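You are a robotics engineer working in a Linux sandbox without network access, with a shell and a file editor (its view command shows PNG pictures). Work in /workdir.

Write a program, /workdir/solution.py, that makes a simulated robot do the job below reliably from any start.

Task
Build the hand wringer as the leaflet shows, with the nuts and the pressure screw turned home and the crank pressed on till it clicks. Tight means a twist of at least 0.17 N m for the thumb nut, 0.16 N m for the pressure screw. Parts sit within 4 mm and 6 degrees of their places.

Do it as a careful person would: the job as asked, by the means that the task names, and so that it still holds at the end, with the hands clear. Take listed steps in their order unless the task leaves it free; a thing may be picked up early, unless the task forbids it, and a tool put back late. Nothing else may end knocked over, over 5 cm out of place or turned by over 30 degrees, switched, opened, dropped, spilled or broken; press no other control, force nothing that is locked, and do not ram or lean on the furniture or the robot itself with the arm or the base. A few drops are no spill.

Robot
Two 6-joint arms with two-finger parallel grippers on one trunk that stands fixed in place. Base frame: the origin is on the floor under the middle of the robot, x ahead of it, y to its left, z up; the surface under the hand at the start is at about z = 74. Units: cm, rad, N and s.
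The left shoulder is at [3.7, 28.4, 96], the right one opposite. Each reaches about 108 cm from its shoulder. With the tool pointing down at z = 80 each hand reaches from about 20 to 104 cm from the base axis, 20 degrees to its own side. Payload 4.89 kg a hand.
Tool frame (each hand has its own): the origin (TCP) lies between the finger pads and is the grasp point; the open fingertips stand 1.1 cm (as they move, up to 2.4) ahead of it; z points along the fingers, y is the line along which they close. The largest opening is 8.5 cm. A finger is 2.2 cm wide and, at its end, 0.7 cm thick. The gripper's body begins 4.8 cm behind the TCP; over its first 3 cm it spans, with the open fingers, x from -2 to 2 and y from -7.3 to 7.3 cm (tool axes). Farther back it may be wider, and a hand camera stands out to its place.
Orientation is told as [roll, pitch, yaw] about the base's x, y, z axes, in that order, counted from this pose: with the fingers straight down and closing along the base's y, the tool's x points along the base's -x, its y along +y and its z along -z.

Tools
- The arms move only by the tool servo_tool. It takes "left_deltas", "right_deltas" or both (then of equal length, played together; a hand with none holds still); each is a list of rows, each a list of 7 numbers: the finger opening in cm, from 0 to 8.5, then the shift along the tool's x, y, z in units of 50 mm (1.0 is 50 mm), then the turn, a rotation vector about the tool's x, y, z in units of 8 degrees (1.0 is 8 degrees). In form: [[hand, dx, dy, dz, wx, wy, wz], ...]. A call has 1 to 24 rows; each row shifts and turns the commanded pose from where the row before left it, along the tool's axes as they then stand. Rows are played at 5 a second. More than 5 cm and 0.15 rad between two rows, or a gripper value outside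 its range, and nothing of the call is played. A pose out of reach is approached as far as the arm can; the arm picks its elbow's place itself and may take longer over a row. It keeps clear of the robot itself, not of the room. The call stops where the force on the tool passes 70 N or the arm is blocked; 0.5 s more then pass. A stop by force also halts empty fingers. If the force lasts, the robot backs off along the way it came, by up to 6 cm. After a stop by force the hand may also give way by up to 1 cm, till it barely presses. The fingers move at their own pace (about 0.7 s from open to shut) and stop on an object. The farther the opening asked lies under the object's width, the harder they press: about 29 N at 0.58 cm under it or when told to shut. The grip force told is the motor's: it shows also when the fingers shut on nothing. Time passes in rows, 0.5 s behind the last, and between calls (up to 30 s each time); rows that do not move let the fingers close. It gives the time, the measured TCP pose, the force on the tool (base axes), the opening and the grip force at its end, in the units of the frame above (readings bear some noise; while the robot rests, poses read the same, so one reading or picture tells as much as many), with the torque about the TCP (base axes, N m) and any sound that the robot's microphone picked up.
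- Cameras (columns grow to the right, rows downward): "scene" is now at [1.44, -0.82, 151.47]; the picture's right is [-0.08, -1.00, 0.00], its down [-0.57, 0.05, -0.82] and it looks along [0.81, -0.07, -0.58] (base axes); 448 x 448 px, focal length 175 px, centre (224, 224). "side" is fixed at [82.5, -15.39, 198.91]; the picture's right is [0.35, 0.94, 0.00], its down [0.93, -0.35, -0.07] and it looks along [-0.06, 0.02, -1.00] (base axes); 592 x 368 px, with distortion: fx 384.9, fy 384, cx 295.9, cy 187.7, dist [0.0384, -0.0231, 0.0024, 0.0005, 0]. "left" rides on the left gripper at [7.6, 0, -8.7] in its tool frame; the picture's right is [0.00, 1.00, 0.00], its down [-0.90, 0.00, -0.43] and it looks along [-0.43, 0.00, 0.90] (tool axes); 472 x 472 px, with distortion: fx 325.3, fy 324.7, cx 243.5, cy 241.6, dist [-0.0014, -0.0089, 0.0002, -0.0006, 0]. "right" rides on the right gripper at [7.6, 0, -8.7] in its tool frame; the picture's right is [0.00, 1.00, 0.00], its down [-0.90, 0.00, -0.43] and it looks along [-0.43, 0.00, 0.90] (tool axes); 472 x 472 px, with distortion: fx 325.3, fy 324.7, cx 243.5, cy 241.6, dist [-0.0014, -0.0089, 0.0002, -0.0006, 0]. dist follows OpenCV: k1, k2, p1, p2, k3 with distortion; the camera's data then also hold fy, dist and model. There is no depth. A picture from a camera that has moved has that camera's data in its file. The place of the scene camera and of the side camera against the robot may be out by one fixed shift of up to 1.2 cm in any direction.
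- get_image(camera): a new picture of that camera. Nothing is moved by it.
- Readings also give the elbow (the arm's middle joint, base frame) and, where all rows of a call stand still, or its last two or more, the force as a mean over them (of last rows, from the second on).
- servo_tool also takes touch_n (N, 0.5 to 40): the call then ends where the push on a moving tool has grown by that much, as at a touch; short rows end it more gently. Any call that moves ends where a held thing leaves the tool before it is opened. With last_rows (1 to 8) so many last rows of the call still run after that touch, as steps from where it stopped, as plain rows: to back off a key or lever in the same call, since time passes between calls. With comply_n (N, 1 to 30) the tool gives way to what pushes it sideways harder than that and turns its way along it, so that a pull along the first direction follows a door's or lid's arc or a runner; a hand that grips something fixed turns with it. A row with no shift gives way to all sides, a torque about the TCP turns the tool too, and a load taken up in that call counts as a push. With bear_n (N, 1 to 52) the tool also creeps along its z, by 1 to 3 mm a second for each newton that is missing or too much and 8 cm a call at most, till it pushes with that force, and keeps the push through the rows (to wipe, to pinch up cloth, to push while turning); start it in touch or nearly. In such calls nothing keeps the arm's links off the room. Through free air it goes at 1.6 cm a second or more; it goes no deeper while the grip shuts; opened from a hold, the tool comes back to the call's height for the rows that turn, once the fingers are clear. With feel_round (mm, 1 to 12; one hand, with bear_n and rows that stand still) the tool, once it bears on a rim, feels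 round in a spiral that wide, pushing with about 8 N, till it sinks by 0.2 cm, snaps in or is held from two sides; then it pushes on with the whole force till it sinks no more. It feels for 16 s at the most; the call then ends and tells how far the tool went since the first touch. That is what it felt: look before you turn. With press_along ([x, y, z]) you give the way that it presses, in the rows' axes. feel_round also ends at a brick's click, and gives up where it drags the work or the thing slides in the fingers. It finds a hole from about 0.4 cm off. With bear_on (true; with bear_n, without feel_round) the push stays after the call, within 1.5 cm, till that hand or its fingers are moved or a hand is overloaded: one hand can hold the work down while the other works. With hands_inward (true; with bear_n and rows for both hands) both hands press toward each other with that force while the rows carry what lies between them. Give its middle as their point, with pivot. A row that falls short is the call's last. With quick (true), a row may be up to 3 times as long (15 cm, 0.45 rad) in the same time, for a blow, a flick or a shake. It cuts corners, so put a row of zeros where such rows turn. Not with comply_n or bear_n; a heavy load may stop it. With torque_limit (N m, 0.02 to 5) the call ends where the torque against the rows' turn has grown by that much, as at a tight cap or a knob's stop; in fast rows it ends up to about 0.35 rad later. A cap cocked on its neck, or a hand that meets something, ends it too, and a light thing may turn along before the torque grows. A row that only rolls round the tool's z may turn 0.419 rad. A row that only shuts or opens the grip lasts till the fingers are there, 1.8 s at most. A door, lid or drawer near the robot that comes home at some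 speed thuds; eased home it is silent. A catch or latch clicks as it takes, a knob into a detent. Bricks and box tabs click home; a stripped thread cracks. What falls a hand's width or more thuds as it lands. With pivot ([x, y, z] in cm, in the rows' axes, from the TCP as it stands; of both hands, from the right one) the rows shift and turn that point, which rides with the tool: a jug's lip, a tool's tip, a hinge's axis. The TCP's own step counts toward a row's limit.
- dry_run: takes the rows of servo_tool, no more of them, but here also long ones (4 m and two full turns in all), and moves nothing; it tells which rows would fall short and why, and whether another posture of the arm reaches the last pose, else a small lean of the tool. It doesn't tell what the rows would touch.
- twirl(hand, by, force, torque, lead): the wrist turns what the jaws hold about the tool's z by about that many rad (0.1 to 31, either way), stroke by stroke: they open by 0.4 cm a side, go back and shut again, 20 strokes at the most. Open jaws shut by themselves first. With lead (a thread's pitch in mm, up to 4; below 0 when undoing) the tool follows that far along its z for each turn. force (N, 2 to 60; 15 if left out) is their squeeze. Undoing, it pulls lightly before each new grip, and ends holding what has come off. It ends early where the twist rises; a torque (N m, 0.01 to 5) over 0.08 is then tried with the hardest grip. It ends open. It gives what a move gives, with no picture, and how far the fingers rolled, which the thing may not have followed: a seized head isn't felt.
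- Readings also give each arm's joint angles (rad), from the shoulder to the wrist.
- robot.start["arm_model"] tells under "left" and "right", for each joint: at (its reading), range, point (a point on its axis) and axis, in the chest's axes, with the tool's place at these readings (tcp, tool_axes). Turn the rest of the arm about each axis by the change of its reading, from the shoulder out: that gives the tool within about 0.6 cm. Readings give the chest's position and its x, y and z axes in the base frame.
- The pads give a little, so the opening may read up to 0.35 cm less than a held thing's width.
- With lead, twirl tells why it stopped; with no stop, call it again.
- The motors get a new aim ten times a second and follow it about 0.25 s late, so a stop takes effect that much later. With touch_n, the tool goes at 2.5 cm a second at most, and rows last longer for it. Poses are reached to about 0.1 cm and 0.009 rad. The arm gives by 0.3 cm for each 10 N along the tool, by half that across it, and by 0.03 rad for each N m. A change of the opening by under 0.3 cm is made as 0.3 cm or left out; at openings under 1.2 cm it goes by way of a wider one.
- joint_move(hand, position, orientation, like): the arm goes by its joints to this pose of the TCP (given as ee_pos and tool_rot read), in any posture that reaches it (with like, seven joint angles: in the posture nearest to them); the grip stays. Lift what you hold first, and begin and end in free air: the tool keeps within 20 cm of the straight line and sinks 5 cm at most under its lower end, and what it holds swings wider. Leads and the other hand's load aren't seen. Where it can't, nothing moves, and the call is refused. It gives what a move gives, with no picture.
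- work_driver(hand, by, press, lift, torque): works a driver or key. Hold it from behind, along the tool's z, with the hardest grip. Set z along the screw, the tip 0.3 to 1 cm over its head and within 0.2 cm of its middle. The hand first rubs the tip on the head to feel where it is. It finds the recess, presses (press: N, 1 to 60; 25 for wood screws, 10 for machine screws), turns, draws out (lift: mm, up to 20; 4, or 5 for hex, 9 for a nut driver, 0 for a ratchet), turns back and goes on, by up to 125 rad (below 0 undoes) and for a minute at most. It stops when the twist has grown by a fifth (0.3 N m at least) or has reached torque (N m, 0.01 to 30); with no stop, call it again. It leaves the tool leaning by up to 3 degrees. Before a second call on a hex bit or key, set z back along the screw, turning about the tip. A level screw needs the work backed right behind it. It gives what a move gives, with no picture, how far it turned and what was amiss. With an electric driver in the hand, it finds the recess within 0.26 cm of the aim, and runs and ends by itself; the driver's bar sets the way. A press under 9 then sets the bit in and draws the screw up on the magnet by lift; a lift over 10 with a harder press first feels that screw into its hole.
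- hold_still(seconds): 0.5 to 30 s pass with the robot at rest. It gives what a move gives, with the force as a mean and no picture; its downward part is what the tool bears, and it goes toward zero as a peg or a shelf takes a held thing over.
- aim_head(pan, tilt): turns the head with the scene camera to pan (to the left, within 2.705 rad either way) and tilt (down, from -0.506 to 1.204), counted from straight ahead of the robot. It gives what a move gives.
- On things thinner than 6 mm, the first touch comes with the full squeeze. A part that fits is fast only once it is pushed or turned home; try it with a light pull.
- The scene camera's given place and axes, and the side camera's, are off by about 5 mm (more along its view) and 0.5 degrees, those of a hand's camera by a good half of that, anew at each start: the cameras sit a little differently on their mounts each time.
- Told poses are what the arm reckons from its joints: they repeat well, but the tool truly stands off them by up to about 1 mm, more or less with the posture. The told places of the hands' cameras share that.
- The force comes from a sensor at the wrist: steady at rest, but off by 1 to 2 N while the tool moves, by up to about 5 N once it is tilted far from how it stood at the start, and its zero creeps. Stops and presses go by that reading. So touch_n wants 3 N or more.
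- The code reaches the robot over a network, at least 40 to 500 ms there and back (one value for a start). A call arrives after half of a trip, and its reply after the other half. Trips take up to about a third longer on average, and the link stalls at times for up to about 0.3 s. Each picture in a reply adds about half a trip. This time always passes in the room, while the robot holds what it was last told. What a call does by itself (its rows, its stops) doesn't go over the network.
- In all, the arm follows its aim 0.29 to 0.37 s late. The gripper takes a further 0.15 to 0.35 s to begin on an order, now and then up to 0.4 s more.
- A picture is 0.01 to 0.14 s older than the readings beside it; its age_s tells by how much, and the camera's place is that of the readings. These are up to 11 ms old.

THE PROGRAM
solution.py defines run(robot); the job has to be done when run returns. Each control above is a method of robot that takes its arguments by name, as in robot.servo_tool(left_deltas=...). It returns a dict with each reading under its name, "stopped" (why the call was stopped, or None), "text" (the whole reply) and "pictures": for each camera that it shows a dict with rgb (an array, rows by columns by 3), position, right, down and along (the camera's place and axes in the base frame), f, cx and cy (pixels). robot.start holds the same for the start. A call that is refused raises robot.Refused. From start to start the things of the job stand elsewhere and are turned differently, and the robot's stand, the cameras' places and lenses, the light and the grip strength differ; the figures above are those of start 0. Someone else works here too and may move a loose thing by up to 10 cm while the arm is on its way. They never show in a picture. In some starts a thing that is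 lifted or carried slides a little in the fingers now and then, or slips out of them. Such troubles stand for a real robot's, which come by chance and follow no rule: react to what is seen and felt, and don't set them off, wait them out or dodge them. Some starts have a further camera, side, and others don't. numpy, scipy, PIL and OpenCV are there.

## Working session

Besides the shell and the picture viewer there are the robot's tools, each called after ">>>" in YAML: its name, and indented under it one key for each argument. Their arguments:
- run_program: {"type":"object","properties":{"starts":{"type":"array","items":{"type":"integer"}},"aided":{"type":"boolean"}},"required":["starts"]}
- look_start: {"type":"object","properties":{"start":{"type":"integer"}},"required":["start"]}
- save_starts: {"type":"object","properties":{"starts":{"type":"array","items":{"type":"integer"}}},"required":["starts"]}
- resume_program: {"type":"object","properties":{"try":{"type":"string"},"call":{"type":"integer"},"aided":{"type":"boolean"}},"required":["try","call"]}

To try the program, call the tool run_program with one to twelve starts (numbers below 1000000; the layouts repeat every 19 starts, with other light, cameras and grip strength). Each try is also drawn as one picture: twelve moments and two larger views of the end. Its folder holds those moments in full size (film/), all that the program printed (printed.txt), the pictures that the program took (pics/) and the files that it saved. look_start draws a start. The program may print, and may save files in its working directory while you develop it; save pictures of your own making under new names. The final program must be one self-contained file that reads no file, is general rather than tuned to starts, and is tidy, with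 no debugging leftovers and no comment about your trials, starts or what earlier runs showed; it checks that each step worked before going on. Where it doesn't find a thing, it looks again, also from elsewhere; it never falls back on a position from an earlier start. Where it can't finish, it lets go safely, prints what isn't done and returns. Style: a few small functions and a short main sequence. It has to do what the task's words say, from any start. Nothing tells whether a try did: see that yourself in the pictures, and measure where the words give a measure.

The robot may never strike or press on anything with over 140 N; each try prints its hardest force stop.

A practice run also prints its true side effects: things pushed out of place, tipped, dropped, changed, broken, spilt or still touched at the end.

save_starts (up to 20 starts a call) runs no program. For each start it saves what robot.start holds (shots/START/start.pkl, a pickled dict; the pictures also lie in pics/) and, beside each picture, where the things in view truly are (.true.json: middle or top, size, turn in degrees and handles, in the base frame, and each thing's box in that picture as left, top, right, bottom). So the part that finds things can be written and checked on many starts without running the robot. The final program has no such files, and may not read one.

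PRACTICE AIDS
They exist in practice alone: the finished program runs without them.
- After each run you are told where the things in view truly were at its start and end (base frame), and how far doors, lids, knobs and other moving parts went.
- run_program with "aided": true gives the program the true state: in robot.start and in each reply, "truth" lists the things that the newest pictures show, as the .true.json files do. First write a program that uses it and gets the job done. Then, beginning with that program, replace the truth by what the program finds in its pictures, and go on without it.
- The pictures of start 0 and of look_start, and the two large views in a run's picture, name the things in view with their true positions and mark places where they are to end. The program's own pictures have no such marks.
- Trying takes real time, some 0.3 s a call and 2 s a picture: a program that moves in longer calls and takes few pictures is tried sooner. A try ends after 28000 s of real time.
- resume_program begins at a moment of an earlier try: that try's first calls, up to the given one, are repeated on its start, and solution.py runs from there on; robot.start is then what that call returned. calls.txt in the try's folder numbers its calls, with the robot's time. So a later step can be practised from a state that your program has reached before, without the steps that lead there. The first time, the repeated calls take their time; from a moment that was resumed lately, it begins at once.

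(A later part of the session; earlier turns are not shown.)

```bash
cd /workdir; cat dev/lg.sh; cat src/d_arms.py
```

```text
#!/bin/bash
# lg.sh run_start from to [width] [keepT]: compact log; from/to are line numbers or /patterns/
T='s/ T \[[^]]*\]//'; [ -n "$5" ] && T=''
sed -n "$2,$3p" /workdir/runs/$1/log.txt | grep -v "  view" | sed "s/ rows//; s/err \[[^]]*\]//; s/{.touch_n.: /t/; s/  */ /g; s/\[ /[/g; s/ \]/]/g; s/stopped in row/STOP/; s/(right hand): //; s/(left hand): //; s/the force on the tool changed[^{]*/touch/; s/, .stopped in.*//; s/{.stopped in.*//; s/np.float64//g; $T" | cut -c1-${4:-170}


# ---------------------------------------------------------------- the arms

DOWN = spin(Y, PI)
FULL_STRETCH, FULL_ROLL = 80.3, 2.95


class Trouble(Exception):
    """A step didn't go as it should. `thing` is the one whose place is in doubt, if any."""

    def __init__(self, what, thing=None):
        super().__init__(what)
        self.thing = thing


def raised(T, height):
    return shift(z=height) @ T


def pointing_down(T):
    return T @ pose(turn=Rotation.align_vectors([-T[2, :3]], [Z])[0].as_rotvec())


def between(A, B, share):
    T = A @ pose(turn=share * turn_of(inv(A) @ B))
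    T[:3, 3] += share * (B[:3, 3] - A[:3, 3])
    return T


def line(A, B, step=3.5, swing=0.13):
    """The poses on the straight way from A to B, without A."""
    length, angle = gap(A, B)
    count = int(max(1, np.ceil(length / step), np.ceil(angle / swing)))
    return [between(A, B, k / count) for k in range(1, count + 1)]


class Posture:
    """How an arm stands when its tool is at a pose: `stretch` (shoulder to wrist), `roll` and `joints`."""

    def __init__(self, side, T):
        self.base, wrist = np.array([6.0, 42.0 * side, 96.0]), apply(T, -24.2 * Z)
        out = wrist - self.base
        self.radius = np.hypot(*out[:2])
        self.pan = np.arctan2(out[1], out[0]) + side * np.arcsin(min(1.0, 13.4 / self.radius))
        across = np.array([-np.sin(self.pan), np.cos(self.pan), 0])
        axis = unit(np.cross(T[:3, 2], across))
        inner = wrist - 10 * axis
        outer = inner + 13.4 * side * across
        self.stretch = np.linalg.norm(outer - self.base)
        self.roll = np.arctan2(T[:3, 1] @ axis, -T[:3, 0] @ axis)
        bend = np.arccos(np.clip((39.2 ** 2 + self.stretch ** 2 - 42.5 ** 2) / (78.4 * self.stretch), -1, 1))
        forearm = apply(spin(across, bend), unit(self.base - outer))
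        self.joints = np.array([wrist, (wrist + inner) / 2, inner, (inner + outer) / 2, outer,
                                *(outer + k * forearm for k in (8, 16, 24))])
        self.sound = (self.stretch < FULL_STRETCH and self.radius > 28 and abs(self.roll) < FULL_ROLL
                      and abs(T[:3, 2] @ across) < 0.845 and (inner[0] > 22 or inner[2] > 88))


def strain(hand, T):
    """How awkward a pose is for the arm."""
    posture = Posture(hand.side, T)
    if not posture.sound:
        return np.inf
    return max(0, posture.stretch - 74) / 6 + max(0, abs(posture.roll) - 1.7) + 0.05 * abs(posture.roll)


class Hand:
    """One arm with its gripper and camera. `aim` is the pose last commanded, `hold` that of the held thing in it."""

    def __init__(self, bench, name):
        self.bench, self.robot, self.name, self.side = bench, bench.robot, name, 1 if name == "left" else -1
        self.aim, self.opening, self.held, self.hold, self.gripped = self.pose, 8.5, None, None, 0.0
        self.told_mount = inv(self.pose) @ camera_pose(self.robot.start["pictures"][name])
        self.mount, self.gain = self.told_mount, 1.0

    def reading(self, what):
        return np.array(self.bench.reply[f"{self.name}_{what}"])

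    @property
    def pose(self):
        T = shift(*self.reading("ee_pos"))
        T[:3, :3] = Rotation.from_euler("xyz", self.reading("tool_rot")).as_matrix()
        return T @ DOWN

    @property
    def width(self):
        return round(float(self.reading("opening")), 1)

    def rows(self, poses):
        moves = [inv(A) @ B for A, B in zip([self.aim, *poses], poses)]
        self.aim = poses[-1]
        return [[float(v) for v in (self.opening, *move[:3, 3] / 5, *np.degrees(turn_of(move)) / 8)] for move in moves]

    def play(self, poses, opening=None, **options):
        """Sends the tool through the poses. Gives the reason if it was stopped on the way."""
        self.opening = self.opening if opening is None else float(np.clip(opening, 0, 8.5))
        return self.bench.play({self: poses}, **options)

    def check_load(self):
        if self.held:
            thing = self.held
            thing.pose = self.pose @ self.hold
            if self.reading("opening") < self.gripped - 0.45:
                self.held = None
                raise Trouble(f"the {thing.kind.name} slipped out of the fingers", thing)

    def move(self, goal, step=3.5, **options):
        return self.play(line(self.aim, goal, step), **options)

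    def grip(self, opening):
        """Sets the fingers and gives the opening that they reach."""
        self.play([self.aim] * 3, opening)
        return float(self.reading("opening"))

    def look(self):
        """Lets the arm settle and takes a picture. The view also carries the hand and its pose."""
        self.bench.reply = self.robot.hold_still(seconds=0.5)
        self.aim = self.pose
        self.check_load()
        picture = self.robot.get_image(camera=self.name)["pictures"][self.name]
        tool = camera_pose(picture) @ inv(self.told_mount)
        view = View(picture, tool @ self.mount, [(hand_shape(self.width, False), tool)])
        view.hand, view.tool, view.opening = self, tool, float(self.reading("opening"))
        log_view(self, view)  # dev
        return view

    def calibrate(self):
        """Finds how the camera truly sits on the hand, from the finger pads at three openings."""
        sights = []
        for opening in 2.5, 5.5, 8.5:
            self.grip(opening)
            view = self.look()
            view.pose, view.blockers = self.mount, []
            sights.append((view, pads_shape(view.opening)))
        fit = Fit(sights, np.eye(4), self.mount, [0.25, 0.25, 0.4, 0.005, 0.005, 0.005], tries=5)
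        note("calibrate", self.name, fit.step.round(4), round(fit.score, 2))  # dev
        if fit.score > 0.55:
            self.mount = inv(fit.pose) @ self.mount
        return fit.score > 0.55

    def room(self, T, opening, obstacles, within=3.0):
        """The clearance of the arm, the hand and its load at a pose."""
        posture = Posture(self.side, T)
        body = [(hand_shape(round(opening, 1)), T)] + ([(self.held.shape, T @ self.hold)] if self.held else [])
        for shape, place in obstacles:
            within = shape.distance(apply(inv(place), posture.joints), within + 6) - 6
        lowest = min(posture.joints[:, 2].min() - 6, *(apply(P, shape.corners)[:, 2].min() for shape, P in body))
        return min(clearance(body, obstacles, within), 4 * (lowest - self.bench.table))

    def can_pass(self, poses, opening, obstacles, need):
        """Whether the arm reaches all these poses, with more clearance than it needs."""
        return all(Posture(self.side, T).sound and self.room(T, opening, obstacles, need + 0.1) > need for T in poses)

    def within_reach(self, T):
        """The pose, drawn toward the shoulder as far as the arm needs."""
        for _ in range(40):
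            posture = Posture(self.side, T)
            if posture.stretch < FULL_STRETCH - 0.5:
                break
            T = shift(*unit((posture.base - T[:3, 3]) * (1, 1, 0))) @ T
        return T

    def sweep(self, A, B, step):
        """Like a line, but slow downward, and the wrist rolls the way round that its joint allows."""
        first, last = Posture(self.side, A).roll, Posture(self.side, B).roll
        level_a, level_b = A @ spin(Z, -first), B @ spin(Z, -last)
        length, angle = gap(level_a, level_b)
        count = int(np.ceil(max(1, length / step, (A[2, 3] - B[2, 3]) / 1.6, (angle + abs(last - first)) / 0.135)))
        levels = [between(level_a, level_b, k / count) for k in range(1, count + 1)]
        return [T @ spin(Z, first + k / count * (last - first)) for k, T in enumerate(levels, 1)]

    def route(self, goal, opening):
        """A clear way to the goal that stays as low as it can, or None."""
        obstacles, width = self.bench.obstacles(self.held), self.width if self.held else opening
        obstacles += [(hand_shape(other.width), other.pose) for other in self.bench.hands if other is not self]
        ends = [(self.aim, self.room(self.aim, width, obstacles)), (goal, max(0, self.room(goal, width, obstacles)))]
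        strained = [end for end, _ in ends if not Posture(self.side, end).sound]

        def clear(T, margin):
            need = min([margin] + [room - 0.25 + 0.08 * margin * gap(T, end)[0] for end, room in ends])
            reached = Posture(self.side, T).sound or any(gap(T, end)[0] < 12 for end in strained)
            return reached and self.room(T, width, obstacles, margin + 0.1) > need

        heights = [0.0, *np.arange(max(self.aim[2, 3], goal[2, 3]), self.bench.table + 50, 4)]
        paces, either = ((2.0, 3.5), (0.5, 1.2)), (False, True)
        for (margin, step), upright, backing, height in itertools.product(paces, either, either, heights):
            first, last = (T @ shift(z=-7 * (backing and room < 3)) for T, room in ends)
            high = [self.within_reach(raised(T, height - T[2, 3])) if height > T[2, 3] else T for T in (first, last)]
            across = [self.within_reach(pointing_down(T)) for T in high if upright]
            stops = [self.aim, first, high[0], *across, high[1], last, goal]
            legs = [self.sweep(A, B, step) for A, B in zip(stops, stops[1:]) if sum(gap(A, B)) > 1e-4]
            if all(clear(T, margin) for leg in legs for T in leg):
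                return [T for leg in legs for T in leg + leg[-1:]] or [goal]
        return None

    def stay_low(self, goal):
        """Takes the load level toward a higher goal as far as the way is clear, so that it has not far to fall."""
        obstacles, ways = self.bench.obstacles(self.held) + [(WORK_ROOM, self.bench.frame.pose)], []
        for start in (raised(self.aim, lift) for lift in (0, 1.5, 3)):
            way = [start, *self.sweep(start, raised(goal, start[2, 3] - goal[2, 3]), 3.5)]
            ways.append(list(itertools.takewhile(lambda T: self.can_pass([T], self.width, obstacles, 2), way)))
        way = max(ways, key=len)
        if len(way) > 2 and self.play(way):
            raise Trouble(f"the {self.name} hand was held up on its way")

    def travel(self, goal, opening=None, alone=True):
        """Goes to a pose in free air, round all that is known to stand in the way. The other hand makes room."""
        for other in self.bench.hands:
            if alone and other is not self:
                other.park()
        if self.held and goal[2, 3] > self.aim[2, 3] + 6:
            self.stay_low(goal)
        way = self.route(goal, self.opening if opening is None else opening)
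        if way is None:
            raise Trouble(f"the {self.name} hand finds no clear way")
        stopped = self.play(way, opening)
        if stopped or gap(self.pose, goal)[0] > 1.0:
            self.aim = self.pose
            raise Trouble(f"the {self.name} hand was held up on its way ({stopped})")

    def park(self):
        aside = pose((42, 58 * self.side, self.bench.table + 36), 0.3 * self.side * Z) @ DOWN
        if gap(self.aim, aside)[0] > 2:
            self.travel(aside, alone=False)

    def viewpoint(self, eye, target):
        """How far from the wish, and at which pose of the tool, the camera can best look from the eye at the target."""
        along, roll, obstacles = unit(np.subtract(target, eye)), Posture(self.side, self.aim).roll, self.bench.obstacles()
        camera = shift(*eye)
        camera[:3, :3] = Rotation.align_vectors([along], [Z])[0].as_matrix()
        poses = [self.within_reach(camera @ turn @ inv(self.mount)) for turn in turns(Z, 12)]
        return min(((np.linalg.norm(apply(T, self.mount[:3, 3]) - eye) + strain(self, T)
                     + 0.5 * abs(Posture(self.side, T).roll - roll) + 1e3 * (not self.can_pass([T], 8.5, obstacles, 2)), T)
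                    for T in poses), key=lambda option: option[0])


class Thing:
    """A thing on the bench. Once it is in the frame, `seat` is its pose in the frame's axes."""

    def __init__(self, kind, T):
        self.kind, self.shape, self.pose, self.seat = kind, kind.shape, T, None


class Bench:
    """The robot's two hands, and what is known of the table and the things on it.

    `bumps` are poses of a tool that couldn't be reached, because the fingers touched something on the way.
    """

    def __init__(self, robot):
        self.robot, self.reply, self.table, self.things = robot, robot.start, 74.0, []
        self.frame, self.rim, self.bumps = None, None, []
        self.hands = [Hand(self, "left"), Hand(self, "right")]

    def place_of(self, thing):
        return thing.pose if thing.seat is None else self.frame.pose @ thing.seat

    def loose(self, *kinds):
        return [thing for thing in self.things if thing.kind in kinds and thing.seat is None]

    def part_at(self, kind, seat):
        """The part of this kind that has been put on or over the seat, or has fallen right into it, if any."""
        for thing, turn in itertools.product(self.loose(kind), kind.alike):
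            if np.less(gap(thing.pose, self.frame.pose @ seat @ turn), (0.35, 0.27 if kind.alike is ANY_TURN else 0.11)).all():
                thing.seat = seat @ turn
        return next((thing for thing in self.things if thing.kind is kind and thing.seat is not None
                     and np.linalg.norm((thing.seat - seat)[:2, 3]) < 2), None)

    def missing(self, kind):
        return kind.count - sum(thing.kind is kind for thing in self.things)

    def obstacles(self, *but):
        return [(thing.shape, self.place_of(thing)) for thing in self.things if thing not in but]

    def play(self, ways, **options):
        """Sends one hand or both through their poses. Gives the reason if they were stopped on the way."""
        for k in range(0, max(map(len, ways.values())), 24):
            rows = {hand.name + "_deltas": hand.rows(poses[k:k + 24]) for hand, poses in ways.items()}
            self.reply = self.robot.servo_tool(**rows, **options)
            for hand in ways:
                hand.aim = hand.pose if self.reply["stopped"] else hand.aim
                log(hand, len(rows[hand.name + "_deltas"]), options)  # dev
                hand.check_load()
            if self.reply["stopped"]:
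                return self.reply["stopped"]
        return None

    def look_from(self, eye, target):
        """A picture from about that place, by the free hand that gets there best."""
        options = [(*hand.viewpoint(eye, target), hand) for hand in self.hands if not hand.held]
        cost, T, hand = min(options, key=lambda o: o[0] + 0.02 * gap(o[1], o[2].aim)[0] - 2 * (o[2].side * eye[1] > 0))
        if cost > 1e3:
            raise Trouble("no hand can get a look from there")
        hand.travel(T, 8.5)
        return hand.look()
```

```bash
cd /workdir; dev/lg.sh 034_start48 3 4 220 | head -90
```

```text
 4.9 l 13 at [41.98 58.04 109.99] F [-0.3 -0.7 0.] open 8.52/8.50 grip 0 
 7.3 l 3 at [41.99 58.02 109.99] F [-0.2 -0.7 0.] open 2.52/2.50 grip 0 
```

```bash
cd /workdir; dev/lg.sh 034_start48 '/===== 3/' '$' 260 | head -70; cat src/f_handling.py
```

```text
===== 3 drip pan cpu 34
carry drip pan right 0 [-2. 0. 1.65] [88.81 -7.8 78.41] [179.8 0.2 89.8]
 195.6 r 20 at [72.03 -37.89 87.12] F [-0.3 -0.5 0.] open 6.91/6.95 grip 0 
sight drip pan [-0.093 0.213 -0.003 0. 0. 0.001] 0.83 231 [69.73 -37.5 73.9] [0.000e+00 -1.000e-01 1.761e+02] ends 0.82 56
 201.5 r 15 t6} at [71.76 -37.62 79.73] F [-0.1 -0.9 0.7] open 6.91/6.95 grip 0 
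sight drip pan [0.026 0.005 0.059 -0. -0.001 -0.001] 0.63 297 [69.76 -37.5 73.96] [0. -0. 176.] ends 0.61 72
 205.7 r 6 t6} at [71.77 -37.63 76.8] F [-0.4 -0.3 0.2] open 6.91/6.95 grip 0 
 207.7 r 3 at [71.77 -37.64 76.84] F [-1. -0.5 1.] open 5.59/4.55 grip 35 
 209.5 r 4 at [71.74 -37.62 80.78] F [-0.5 -0.4 -0.6] open 5.59/4.55 grip 35 
TROUBLE the right hand finds no clear way 209.5
 218.0 r 9 at [71.87 -65.54 80.99] F [0.1 0.6 0.] open 5.59/4.55 grip 36 
held drip pan ([-0.07, -0.01, 0.08, 0.0, -0.03, 0.0], (0.52)) ([-0.07, -0.01, 0.08, 0.0, -0.03, 0.0], (0.52)) 
 222.0 r 5 t5} at [71.79 -65.46 78.48] F [0.1 -0.6 -0.3] open 5.59/4.55 grip 35 
 225.1 r 9 t4} at [71.84 -65.43 76.92] F [0.4 -0.7 -0.2] open 5.59/4.55 grip 35 STOP 9 touch
 227.1 r 3 at [71.84 -65.44 76.92] F [0.2 -0.8 0.5] open 6.41/6.39 grip 0 
 230.1 r 4 t10} at [71.8 -65.42 81.9] F [-0.7 -0.5 -0.6] open 6.41/6.39 grip 0 
 233.8 r 13 at [41.89 -58.22 109.98] F [0.1 -0.6 -0.5] open 6.41/6.39 grip 0 
 239.0 l 21 at [79.38 0.64 106.59] F [0.2 0.3 0.1] open 8.52/8.50 grip 0 
 246.1 l 21 at [42.01 58.01 109.95] F [0.1 -0.3 -0.2] open 8.52/8.50 grip 0 
 251.2 r 20 at [79.1 -11.54 106.84] F [-1.5 -1.2 1.6] open 8.52/8.50 grip 0 
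frame 0.47 [88.73 -5.8 74.] [0.2 -0.1 -90.2]
carry drip pan right 0 [0. 0. 1.65] [88.72 -5.79 78.41] [-1.798e+02 -1.000e-01 -9.020e+01]
 258.0 r 18 at [69.74 -65.32 87.3] F [-0.5 -0.1 -0.2] open 7.01/6.95 grip 0 
sight drip pan [-0.07 0.005 -0.047 0. 0.002 -0.002] 0.86 211 [69.76 -65.29 73.95] [0.000e+00 -1.000e-01 1.759e+02] ends 0.86 53
 264.0 r 15 t6} at [69.77 -65.26 79.82] F [-0.1 -0.5 0.2] open 7.01/6.95 grip 0 
sight drip pan [0.022 0.006 -0.028 0. 0.001 -0.] 0.73 281 [69.79 -65.28 73.93] [0. -0.2 175.9] ends 0.81 73
 268.3 r 7 t6} at [69.79 -65.3 76.77] F [-0.7 -0.7 0.5] open 7.01/6.95 grip 0 
 270.3 r 3 at [69.79 -65.31 76.79] F [-0.4 -0.8 0.7] open 5.59/4.55 grip 32 
 272.1 r 4 at [69.74 -65.3 80.73] F [-0.7 -0.5 -0.6] open 5.59/4.55 grip 32 
TROUBLE the right hand finds no clear way 272.1
 279.6 r 2 at [69.85 -65.32 80.87] F [-0.2 0. -0.9] open 5.59/4.55 grip 32 
held drip pan ([-0.08, -0.04, -0.03, 0.0, -0.0, 0.0], (0.56)) ([-0.08, -0.04, -0.03, 0.0, -0.0, 0.0], (0.56)) 
 283.6 r 5 t5} at [69.79 -65.29 78.36] F [0.4 -0.4 -0.2] open 5.59/4.55 grip 32 
 286.6 r 9 t4} at [69.81 -65.27 76.79] F [-0.9 -0.1 0.4] open 5.59/4.55 grip 32 STOP 9 touch
 288.6 r 3 at [69.81 -65.27 76.79] F [-0.3 -0.6 0.2] open 6.41/6.39 grip 0 
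 291.6 r 4 t10} at [69.78 -65.25 81.78] F [-0.1 -0.6 -0.1] open 6.41/6.39 grip 0 
 295.2 r 13 at [41.86 -58.03 109.94] F [0.3 -0.4 0.] open 6.41/6.39 grip 0 
 300.4 l 21 at [79.31 0.67 106.72] F [0.4 0.2 0.1] open 8.52/8.50 grip 0 
 307.6 l 21 at [41.79 57.88 109.84] F [0.9 -0.2 -0.9] open 8.52/8.50 grip 0 
 312.6 r 20 at [79.12 -11.48 106.79] F [-1.1 -1.8 1.5] open 8.52/8.50 grip 0 
frame 0.47 [88.71 -5.77 74.01] [0.2 -0.1 -90.2]
carry drip pan right 0 [0. 0. 1.65] [88.7 -5.77 78.42] [-1.798e+02 -1.000e-01 -9.020e+01]
 319.5 r 18 at [69.96 -65.32 87.15] F [0. -0.1 -0.2] open 7.01/6.95 grip 0 
sight drip pan [-0.071 0.017 -0.081 0. 0.002 0.] 0.87 214 [69.76 -65.27 73.92] [-0.000e+00 -1.000e-01 1.759e+02] ends 0.86 53
 325.4 r 15 t6} at [69.79 -65.25 79.77] F [-0.6 -0.9 0.1] open 7.01/6.95 grip 0 
sight drip pan [0.056 0.005 -0.002 0. 0. -0.] 0.72 281 [69.82 -65.27 73.92] [-0. -0.2 175.9] ends 0.81 73
 329.6 r 6 t6} at [69.81 -65.27 76.75] F [-0.7 -0.5 0.3] open 7.01/6.95 grip 0 
 331.8 r 3 at [69.83 -65.27 76.77] F [-0.4 -0.5 0.3] open 5.59/4.55 grip 32 
 333.6 r 4 at [69.87 -65.29 80.76] F [0. -0.4 -1.2] open 5.59/4.55 grip 32 
TROUBLE the right hand finds no clear way 333.6
 340.9 r 2 at [69.77 -65.29 80.83] F [-0.1 -0.6 -1.2] open 5.59/4.55 grip 32 
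held drip pan ([-0.09, -0.0, -0.04, 0.0, 0.0, 0.0], (0.54)) ([-0.09, -0.0, -0.04, 0.0, 0.0, 0.0], (0.54)) 
 344.8 r 5 t5} at [69.76 -65.31 78.34] F [-0.6 -0.2 -0.1] open 5.59/4.55 grip 32 
 347.9 r 9 t4} at [69.79 -65.31 76.74] F [-0.5 -0.7 0.9] open 5.59/4.55 grip 32 STOP 9 touch
 349.9 r 3 at [69.79 -65.31 76.74] F [-0.8 -0.7 0.4] open 6.41/6.39 grip 0 
 352.9 r 4 t10} at [69.78 -65.34 81.78] F [-0.6 -0.7 0.2] open 6.41/6.39 grip 0 
 356.6 r 13 at [42.02 -57.9 110.06] F [-0.2 -0.8 0.] open 6.41/6.39 grip 0 
 361.8 l 21 at [79.31 0.6 106.61] F [0.1 0.5 0.] open 8.52/8.50 grip 0 
 368.9 l 21 at [41.92 57.97 110.] F [0.1 -0.1 0.5] open 8.52/8.50 grip 0 
 373.9 r 20 at [79.42 -11.55 106.67] F [-1.1 -1.7 1.8] open 8.52/8.50 grip 0 
frame 0.47 [88.71 -5.78 74.01] [0.2 -0.1 -90.2]
carry drip pan right 0 [0. 0. 1.65] [88.7 -5.78 78.42] [-1.798e+02 -1.000e-01 -9.020e+01]
 380.8 r 18 at [69.81 -65.34 87.35] F [-0.8 -1.1 0.] open 7.01/6.95 grip 0 
sight drip pan [-0.064 -0.005 -0.062 0. 0.002 0.001] 0.86 211 [69.77 -65.29 73.94] [-0.000e+00 -1.000e-01 1.759e+02] ends 0.86 53
 387.0 r 16 t6} at [69.83 -65.34 79.88] F [-0.7 -0.9 0.4] open 7.01/6.95 grip 0 
sight drip pan [0.023 -0.003 -0.011 0. 0.001 -0.] 0.72 281 [69.79 -65.3 73.93] [-0. -0.2 175.9] ends 0.8 73
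 391.3 r 7 t6} at [69.76 -65.36 76.77] F [0. -0.7 0.2] open 7.01/6.95 grip 0 
 393.5 r 3 at [69.77 -65.32 76.8] F [-0.2 -0.3 0.3] open 5.59/4.55 grip 32 
 395.3 r 4 at [69.75 -65.27 80.73] F [-0.4 -1.1 -1.1] open 5.59/4.55 grip 32 
TROUBLE the right hand finds no clear way 395.3


# ---------------------------------------------------------------- planning how to carry a part

LEANS = (0, 0.2, -0.2, 0.4, -0.4, 0.6, -0.6, 0.8, -0.8, 1.0, -1.0, 1.17, -1.17)
SKEWS = (0, 0.2, -0.2, 0.4, -0.4, 0.6, -0.6)


def span(width, skew):
    """The opening at which the pads meet a thing of this width that lies askew between them."""
    return (width + 2.0 * np.abs(np.sin(skew))) / np.cos(skew)


class Grip:
    """One way to take a part that lies at T: `tool` is the pose of the tool in the part's axes.

    The tool leans about the line along which it closes. That line may be turned by `skew` from the pinch's, and kept
    `level` where the pinch's line slants.
    """

    def __init__(self, hand, T, pinch, flip, lean, skew=0.0, level=False):
        point, axis, self.width = pinch
        point, across = apply(T, point), apply(spin(Z, skew), flip * T[:3, :3] @ axis)
        tips = max(point[2] - 0.8 - level * abs(across[2]) * self.width / 2, hand.bench.table + 0.12)
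        across = unit(across * (1, 1, not level))
        tool = shift(*point[:2], tips + 0.8 * np.cos(lean) + 1.1 * abs(np.sin(lean)))
        tool[:3, :3] = np.array([unit(np.cross(across, Z)), across, unit(Z - across[2] * across)]).T
        self.hand, self.pinch, self.lean, self.skew = hand, pinch, lean, skew
        self.tool = inv(T) @ tool @ spin(Y, lean) @ DOWN @ shift(z=0.8 - fingertip(self.width))
        self.wide = min(8.5, span(self.width, skew) + 1.4)

    def keep_off_table(self, T):
        """Draws the grip up as far as the fingertips need for laying the part down at this pose."""
        put = T @ self.tool
        lowest = apply(put, box((-1.1, 1.1), (0,), (fingertip(self.width),)))[:, 2].min()
        self.tool = inv(T) @ raised(put, np.clip(self.hand.bench.table + 0.12 - lowest, 0, 0.8))

    def sweep(self):
        """The shapes and poses, in the part's axes, that the hand passes through as it takes the part."""
        stages = (self.wide, 3), (self.wide, 0), (self.width, 0)
        return [(hand_shape(round(opening, 1)), self.tool @ shift(z=-back)) for opening, back in stages]

    def suits(self, thing, T, others, need):
        """Whether the hand has room to take the thing so at this pose, and meets it with the pads alone."""
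        way = [raised(T @ self.tool, height) for height in (0, 2, 5)]
        nearly_shut = hand_shape(round(self.width + 0.25, 1))
        return (self.hand.can_pass(way, self.wide, others + [(thing.shape, T)], need)
                and (self.skew or clearance([(nearly_shut, self.tool)], [(thing.shape, np.eye(4))]) > -0.03))


def alike(A, B):
    """Whether the fingers stand about the same at two poses of a tool."""
    return np.linalg.norm((A - B)[:2, 3]) < 1.2 and abs(A[:3, 1] @ B[:3, 1]) > 0.97 and A[:3, 2] @ B[:3, 2] > 0.95


def grips(bench, kind, T, skew=0.0):
    """The grips with which an arm can reach a part at this pose, each with its awkwardness."""
    for hand, pinch, flip, lean, level in itertools.product(bench.hands, kind.pinches, (1, -1), LEANS, (False, True)):
        slant = abs(T[2, :3] @ pinch[1])
        if 0.08 * level <= slant < 0.6:
            grip, best = Grip(hand, T, pinch, flip, lean, skew, level), kind.pinches[0]
            cost = max(abs(lean), 2 * abs(lean) - 0.8) + 3 * slant + level
            cost += 0.1 * np.linalg.norm(pinch[0] - best[0]) + 1.5 * (pinch[2] != best[2])
            cost += strain(hand, T @ grip.tool) + strain(hand, raised(T @ grip.tool, 5))
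            cost += 3 * sum(alike(T @ grip.tool, bump) for bump in bench.bumps)
            if cost < np.inf:
                yield cost, grip


class Aim:
    """Where a part is to go: the poses that will do, the way in (a shift back from them), and the tool's most tilt."""

    def __init__(self, goals, entry, tilt=1.2, offset=np.inf):
        self.goals, self.entry, self.tilt, self.offset = goals, entry, tilt, offset


def plan_carry(bench, thing, start, aim, skew=0.0):
    """The handiest grip that takes the thing up at the start and in to one of the goals, and that goal; or None."""
    options, others = [], bench.obstacles(thing)
    for cost, grip in grips(bench, thing.kind, start, skew):
        grip.keep_off_table(aim.goals[0])
        for goal in aim.goals if abs(grip.pinch[0][0]) < aim.offset else ():
            put = goal @ grip.tool
            tilt = np.arccos(np.clip(-put[2, 2], -1, 1))
            if tilt < aim.tilt:
                awkward = max(tilt, 2 * tilt - 0.8) + 2.5 * np.arccos(min(1, goal[2, 2])) + 0.02 * gap(start, goal)[0]
                awkward += strain(grip.hand, put) + strain(grip.hand, shift(*aim.entry) @ put)
                options.append((cost + awkward, grip, goal))
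    options = sorted((o for o in options if o[0] < np.inf), key=lambda o: o[0])
    takes = functools.cache(lambda grip, need: grip.suits(thing, start, others, need))
    for need in 0.3, 0.05:
        for _, grip, goal in options:
            way = [shift(*share * aim.entry) @ goal @ grip.tool for share in np.linspace(0, 1, 5)]
            if takes(grip, need) and grip.hand.can_pass(way, grip.width + 0.6, others, need):
                return grip, goal
    return None


def free_places(bench, thing, rest, near, avoid=(), tight=False):
    """Poses in which the thing can lie, in some spots near the given one: a few ever roomier ones, or many tight ones."""
    low = bench.rim.min(0) - 20
    free = cv2.fillConvexPoly(np.zeros((200, 200), np.uint8), np.int32(bench.rim - low), 1)
    for shape, T in [*bench.obstacles(thing), *avoid]:
        outline = cv2.convexHull(np.int32(np.round(apply(T, shape.corners)[:, :2] - low)))
        cv2.polylines(cv2.fillConvexPoly(free, outline, 0), [outline], True, 0, 8 if shape.high[2] > 15 else 1)
    room, spots = cv2.distanceTransform(free, cv2.DIST_L2, 5), []
    footprints = [(turn, np.int32(np.round(apply(turn @ rest, thing.shape.probes)[:, :2]))) for turn in turns(Z, 8)]
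    margin, needs = (1.5, [3] * 14) if tight else (3, range(4, 16, 2))
    for cell in sorted(np.argwhere(room > needs[0])[:, ::-1], key=lambda cell: np.linalg.norm(cell + low - near)):
        spot = shift(*(cell + low), bench.table)
        if (len(spots) < len(needs) and room[cell[1], cell[0]] > needs[len(spots)]
                and all(np.linalg.norm(cell - other) > 8 for other in spots)
                and min(Posture(hand.side, spot @ DOWN).stretch for hand in bench.hands) < 76):
            fitting = [turn for turn, cells in footprints if room[tuple((cells + cell).T[::-1])].min() > margin]
            spots += [cell] * bool(fitting)
            yield from (spot @ turn @ rest for turn in fitting)


def plan_stopover(bench, thing, aim, near, avoid, tight):
    """The first of the fewest carries, by way of free places, after which the thing can go to its aim, if it has one."""
    groups, aims = [list(free_places(bench, thing, rest, near, avoid, tight)) for rest in thing.kind.rests
                    if thing.kind is not SCREW or abs(rest[2, 2]) < 0.5], [aim]
    for _ in range(3):
        handy = [[place for place in places if not aim or any(plan_carry(bench, thing, place, goal) for goal in aims)]
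                 for places in groups]
        aims = [Aim(places, 4 * Z) for places in handy if places]
        for skew, goal in itertools.product(SKEWS, aims):
            carry = plan_carry(bench, thing, thing.pose, goal, skew)
            if carry:
                return carry
        groups = [[place for place in places if not any(place is P for P in good)] for places, good in zip(groups, handy)]
    return None


def apart(pair, T, others):
    """Whether two hands have room for their grips on a thing at this pose, also a little drawn back."""
    arms = [Posture(grip.hand.side, T @ grip.tool).joints for grip in pair]
    return np.linalg.norm(arms[0][:, None] - arms[1], axis=2).min() > 18 and all(
        grip.hand.can_pass([T @ grip.tool @ shift(z=-back) for back in (0, 7)], grip.wide, others, 3) for grip in pair)


def plan_handover(bench, thing, near):
    """Two hands' grips that together set a long part upright, its pose as it changes hands, and its new place; or None."""
    others, upright = bench.obstacles(thing), thing.kind.rests[0]
    places = [P for tight in (False, True) for P in list(free_places(bench, thing, upright, near, tight=tight))[:8]]
    meetings = [pose((x, y, bench.table + 22), turn) for x, y in ((56, 0), (56, 20), (56, -20))
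                for turn in Rotation.random(150, random_state=0).as_rotvec()]

    @functools.cache
    def strains(grip):
        return np.array([strain(grip.hand, T @ grip.tool) + 0.5 * (T[2, :3] @ grip.tool[:3, 2]) for T in meetings])

    def suitable(T):
        return [(cost, grip) for cost, grip in grips(bench, thing.kind, T)
                if abs(grip.pinch[0][0]) < 3.5 and abs(grip.lean) < 0.7 and grip.suits(thing, T, others, 0.05)]

    firsts = suitable(thing.pose)
    for place in places if firsts else ():
        pairs = [(a + b, first, second) for a, first in firsts for b, second in suitable(place) if first.hand is not second.hand]
        for _, *pair in sorted(pairs, key=lambda pair: pair[0]):
            if clearance(*(grip.sweep() for grip in pair)) > 0.4:
                total = sum(map(strains, pair))
                for k in np.argsort(total)[:20]:
                    T = meetings[k]
                    if total[k] < 1 and apart(pair, T, others) and clearance([(thing.shape, T)], others) > 2.5:
                        return *pair, T, place
    return None


# ---------------------------------------------------------------- picking up and putting down

ON_TABLE = np.array([0.3, 0.3, 0.03, 0.002, 0.002, 0.06])
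IN_THE_AIR = 0.25, 0.25, 0.25, 0.02, 0.02, 0.06
STEADY = 0.12, 0.12, 0.08, 0.002, 0.002, 0.015
FIRMLY_HELD = 0.07, 0.04, 0.07, 0.01, 0.012, 0.015
LOOSELY_HELD = 0.35, 0.06, 0.35, 0.02, 0.12, 0.04


def sight(bench, thing, views, spread):
    """Fits a thing that should be near its last known pose."""
    T = bench.place_of(thing)
    spread = np.array(spread) * np.r_[[1] * 5, min(1, 4 / thing.shape.radius)]
    fit = Fit([(view, thing.shape) for view in views], T, shift(*T[:3, 3]), spread, bench.obstacles(thing))
    note("sight", thing.kind.name, fit.step.round(3), round(fit.score, 2), round(fit.evidence), fmt(fit.pose), 'ends', round(fit.end_score, 2), round(getattr(fit, 'end_length', 0)))  # dev
    show(thing.kind.name, views[-1], [(thing.shape, fit.pose)], others=bench.obstacles(thing))  # dev
    return fit


def sight_frame(bench, *views):
    """The frame's pose as these views have it."""
    fit = sight(bench, bench.frame, views, STEADY)
    if fit.evidence > 40 and fit.score < 0.2:
        raise Trouble("the frame isn't where it was", bench.frame)
    bench.frame.pose = between(bench.frame.pose, fit.pose, 0.5)
    return fit.pose


def sight_held(hand, view):
    """Finds how the held thing now sits between the fingers, which it may have slid in. Tells whether it could."""
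    thing, pads = hand.held, view.tool @ shift(z=fingertip(view.opening) - 0.8)
    firm, loose = (Fit([(view, thing.shape)], view.tool @ hand.hold, pads, s) for s in (FIRMLY_HELD, LOOSELY_HELD))
    fit = loose if loose.score > firm.score + 0.08 else firm
    note("held", thing.kind.name, *[(f.step.round(2).tolist(), round(f.score, 2)) for f in (firm, loose)], "SLID" * (fit is loose))  # dev
    show("held", view, [(thing.shape, fit.pose)])  # dev
    if fit.score > 0.15:
        thing.pose, hand.hold = fit.pose, inv(view.tool) @ fit.pose
    return fit.score > 0.15


def short_of(hand, goal, way):
    return (goal[:3, 3] - hand.pose[:3, 3]) @ way


def approach(hand, goal, thing, way=-Z):
    """Brings the open fingers to a thing along a direction, feeling for anything in their way."""
    before = shift(*-2 * way) @ goal
    stopped = hand.play(line(hand.aim, before, 0.5) + line(before, goal, 0.5), touch_n=6)
    if stopped and short_of(hand, goal, way) > 0.3:
        hand.move(shift(*-4 * way) @ hand.aim)
        hand.bench.bumps.append(goal)
        raise Trouble(f"the fingers touched something on the way to the {thing.kind.name}", thing)


def close_on(hand, take, grip, thing, way=-Z):
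    """Brings the open fingers round a thing and shuts them on it."""
    approach(hand, take, thing, way)
    hand.gripped = hand.grip(grip.width - 1.0)
    if not max(0.25, grip.width - 0.6) < hand.gripped < span(grip.width, grip.skew) + 0.3:
        hand.grip(min(8.5, max(grip.wide, hand.gripped + 0.7)))
        hand.move(shift(*-5 * way) @ hand.aim)
        raise Trouble(f"the fingers missed the {thing.kind.name}", thing)


def spot(bench, hand, thing, spread):
    """Measures where a loose thing lies, with the hand that is about to take it."""
    views = [hand.look()]
    fit = sight(bench, thing, views, spread)
    seen, T = fit.score > 0.21 and fit.end_score > 0.17, fit.pose
    if thing.shape.shiny and abs(T[2, 2]) < 0.2:
        shine, P = gleam(views, thing.shape, thing.pose)
        note("gleam", round(shine, 2), fmt(P))  # dev
        seen, T = (True, P) if shine > 0.7 else (seen, T)
    if not seen:
        raise Trouble(f"the {thing.kind.name} isn't where it was", thing)
    thing.pose = T


def pick(bench, thing, grip):
    """Takes a loose thing up, after one look at the whole of it and a last one from just above it."""
    hand = grip.hand
    hand.travel(hand.within_reach(raised(thing.pose @ grip.tool, 6 + 0.5 * thing.shape.radius)), grip.wide)
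    spot(bench, hand, thing, ON_TABLE)
    approach(hand, raised(thing.pose @ grip.tool, 3), thing)
    spot(bench, hand, thing, ON_TABLE / 2)
    close_on(hand, thing.pose @ grip.tool, grip, thing)
    skews, point = np.linspace(0, grip.skew, 9), apply(thing.pose, grip.pinch[0])
    turned = grip.skew - skews[np.argmin(np.abs(span(grip.width, skews) - 0.15 - hand.gripped))]
    hand.held, hand.hold = thing, inv(hand.pose) @ pose(point, turned * Z) @ shift(*-point) @ thing.pose
    hand.move(raised(hand.aim, 4), 1.0)


def let_go(hand, away, seat=None):
    """Opens the fingers a little and draws them away by a shift."""
    thing, hand.held = hand.held, None
    thing.seat = seat
    hand.grip(hand.reading("opening") + 0.8)
    hand.move(shift(*away) @ hand.aim, 1.5, touch_n=10)


def put_down(bench, hand, place):
    """Sets the held thing down on the table."""
    thing = hand.held
    hand.travel(raised(place @ inv(hand.hold), 4))
    sight_held(hand, hand.look())
    target = place @ inv(hand.hold)
    hand.move(raised(target, 1.5), 0.6, touch_n=5) or hand.move(raised(target, -0.3), 0.2, touch_n=4)
    if short_of(hand, target, -Z) > 0.8:
        hand.move(raised(hand.aim, 4))
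        raise Trouble(f"something is in the way of putting the {thing.kind.name} down")
    let_go(hand, 5 * Z)
    thing.pose = place


def hand_over(bench, thing, first, second, meeting, place):
    """Takes a part up with one hand, passes it to the other and sets it down."""
    giver, taker = first.hand, second.hand
    note("handover", thing.kind.name, giver.name, first.pinch, first.lean, second.pinch, second.lean, fmt(meeting))  # dev
    pick(bench, thing, first)
    giver.travel(meeting @ inv(giver.hold))
    sight_held(giver, giver.look())
    taker.travel(thing.pose @ second.tool @ shift(z=-6), second.wide, alone=False)
    spot(bench, taker, thing, IN_THE_AIR)
    close_on(taker, thing.pose @ second.tool, second, thing, taker.aim[:3, 2])
    taker.held, taker.hold = thing, inv(taker.pose) @ thing.pose
    let_go(giver, -7 * giver.aim[:3, 2])
    put_down(bench, taker, place)


def move_aside(bench, thing, aim, near, avoid=()):
    """Sets a part down at a better place. Tells whether a hand could get at it."""
    carry = plan_stopover(bench, thing, aim, near, avoid, False) or plan_stopover(bench, thing, aim, near, avoid, True)
    if carry:
        note("stopover", thing.kind.name, carry[0].hand.name, (carry[0].lean, carry[0].skew), fmt(thing.pose), "->", fmt(carry[1]))  # dev
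        pick(bench, thing, carry[0])
        put_down(bench, carry[0].hand, carry[1])
    return bool(carry)


def rearrange(bench, thing, aim):
    """Helps a part on that no grip takes to its aim: turns it over, moves it, or moves a part that hems it in."""
    here = apply(thing.pose, thing.shape.centre)[:2]
    near = 55, 0.7 * aim.goals[0][1, 3] + 0.3 * here[1]
    plan = thing.kind in (PAN, SPRING, BRIDGE) and thing.pose[2, 2] < 0.5 and plan_handover(bench, thing, near)
    if plan:
        hand_over(bench, thing, *plan)
    elif not move_aside(bench, thing, aim, near):
        gaps = {other: clearance([(other.shape, other.pose)], [(thing.shape, thing.pose)], 7) for other in bench.loose(*PARTS)}
        room = [(Shape([box(*zip(thing.shape.low - 5, thing.shape.high + 5))], step=5), thing.pose)]
        if not any(move_aside(bench, other, None, other.pose[:2, 3], room)
                   for other in sorted(gaps, key=gaps.get) if other is not thing and gaps[other] < 7):
            raise Trouble(f"no hand can get at the {thing.kind.name}", thing)


def fetch(bench, kind, aim):
    """Picks up a part with a grip that can take it to its aim, if need be after setting it down on the way."""
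    for _ in range(5):
        if not bench.loose(kind):
            search(bench, kind, bench.frame.pose[:2, 3])
        things = sorted(bench.loose(kind), key=lambda thing: gap(thing.pose, aim.goals[0])[0])
        for thing in things:
            carry = plan_carry(bench, thing, thing.pose, aim)
            if carry:
                note("carry", kind.name, carry[0].hand.name, carry[0].lean, carry[0].pinch[0], fmt(carry[1] @ carry[0].tool))  # dev
                pick(bench, thing, carry[0])
                return carry[0].hand, carry[1]
        rearrange(bench, things[0], aim)
    raise Trouble(f"no grip takes the {kind.name} to its place")


def press(hand, goal, way, limit, done):
    """Pushes toward the goal, step by step, till `done` or the force passes the limit. Gives the distance left."""
    idle, left, force = hand.reading("wrist_force"), short_of(hand, goal, way), 0.0
    for _ in range(45):
        before, step = left, np.clip(min(left, (limit - force) / 25), 0.25, 1.0)
        stopped = hand.play([shift(*way * step * share) @ hand.aim for share in (0.5, 1)])
        left, force = short_of(hand, goal, way), (idle - hand.reading("wrist_force")) @ way
        note("   press", round(left, 2), (hand.reading("wrist_force") - idle).round(1))  # dev
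        if (stopped and "held" not in stopped) or force > limit or left < -0.6 or done(left, before - left, force):
            break
    return left


def bottomed(left, headway, force):
    return left < 0.3 and headway < 0.1 and force > 6


def empty_hand(bench, hand):
    """Puts what the hand holds down on a free spot: as it is held, or else as it hangs from a tool that points down."""
    thing, tool = hand.held, inv(hand.hold)
    rests = [thing.shape.resting(turn_of(laid_flat(bench, thing.kind, T @ hand.hold)))
             for T in (hand.pose, pointing_down(hand.pose))]
    for rest, tight in itertools.product((rest for rest in rests if (rest @ tool)[2, 2] < -0.35), (False, True)):
        places = free_places(bench, thing, rest, thing.pose[:2, 3] - (15, 0), tight=tight)
        for place in sorted((P for P in places if strain(hand, P @ tool) < 3), key=lambda P: gap(P, rest)[1])[:6]:
            with contextlib.suppress(Trouble):
                if hand.held:
                    return put_down(bench, hand, place)
    raise Trouble(f"the {thing.kind.name} couldn't be put down", None if hand.held else thing)


def recover(bench, trouble):
    """After a trouble: frees the hands and brings what is known up to date."""
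    for hand in bench.hands:
        hand.aim = hand.pose
        if hand.held:
            empty_hand(bench, hand)
    if trouble.thing in bench.loose(*PARTS):
        look_again(bench, trouble.thing)
    elif bench.frame:
        find_frame(bench)


def insist(bench, step, *arguments):
    """Does a step; after any trouble it tidies up and tries again, a few times."""
    trouble = None
    for _ in range(8):
        try:
            if trouble:
                recover(bench, trouble)
            return step(bench, *arguments)
        except Trouble as new:
            trouble = new
        except Exception as error:
            trouble = Trouble(repr(error))
            note(__import__("traceback").format_exc())  # dev
        print(f"Trouble: {trouble}.")
        note("TROUBLE", trouble, bench.reply["time_s"])  # dev
    raise trouble
```

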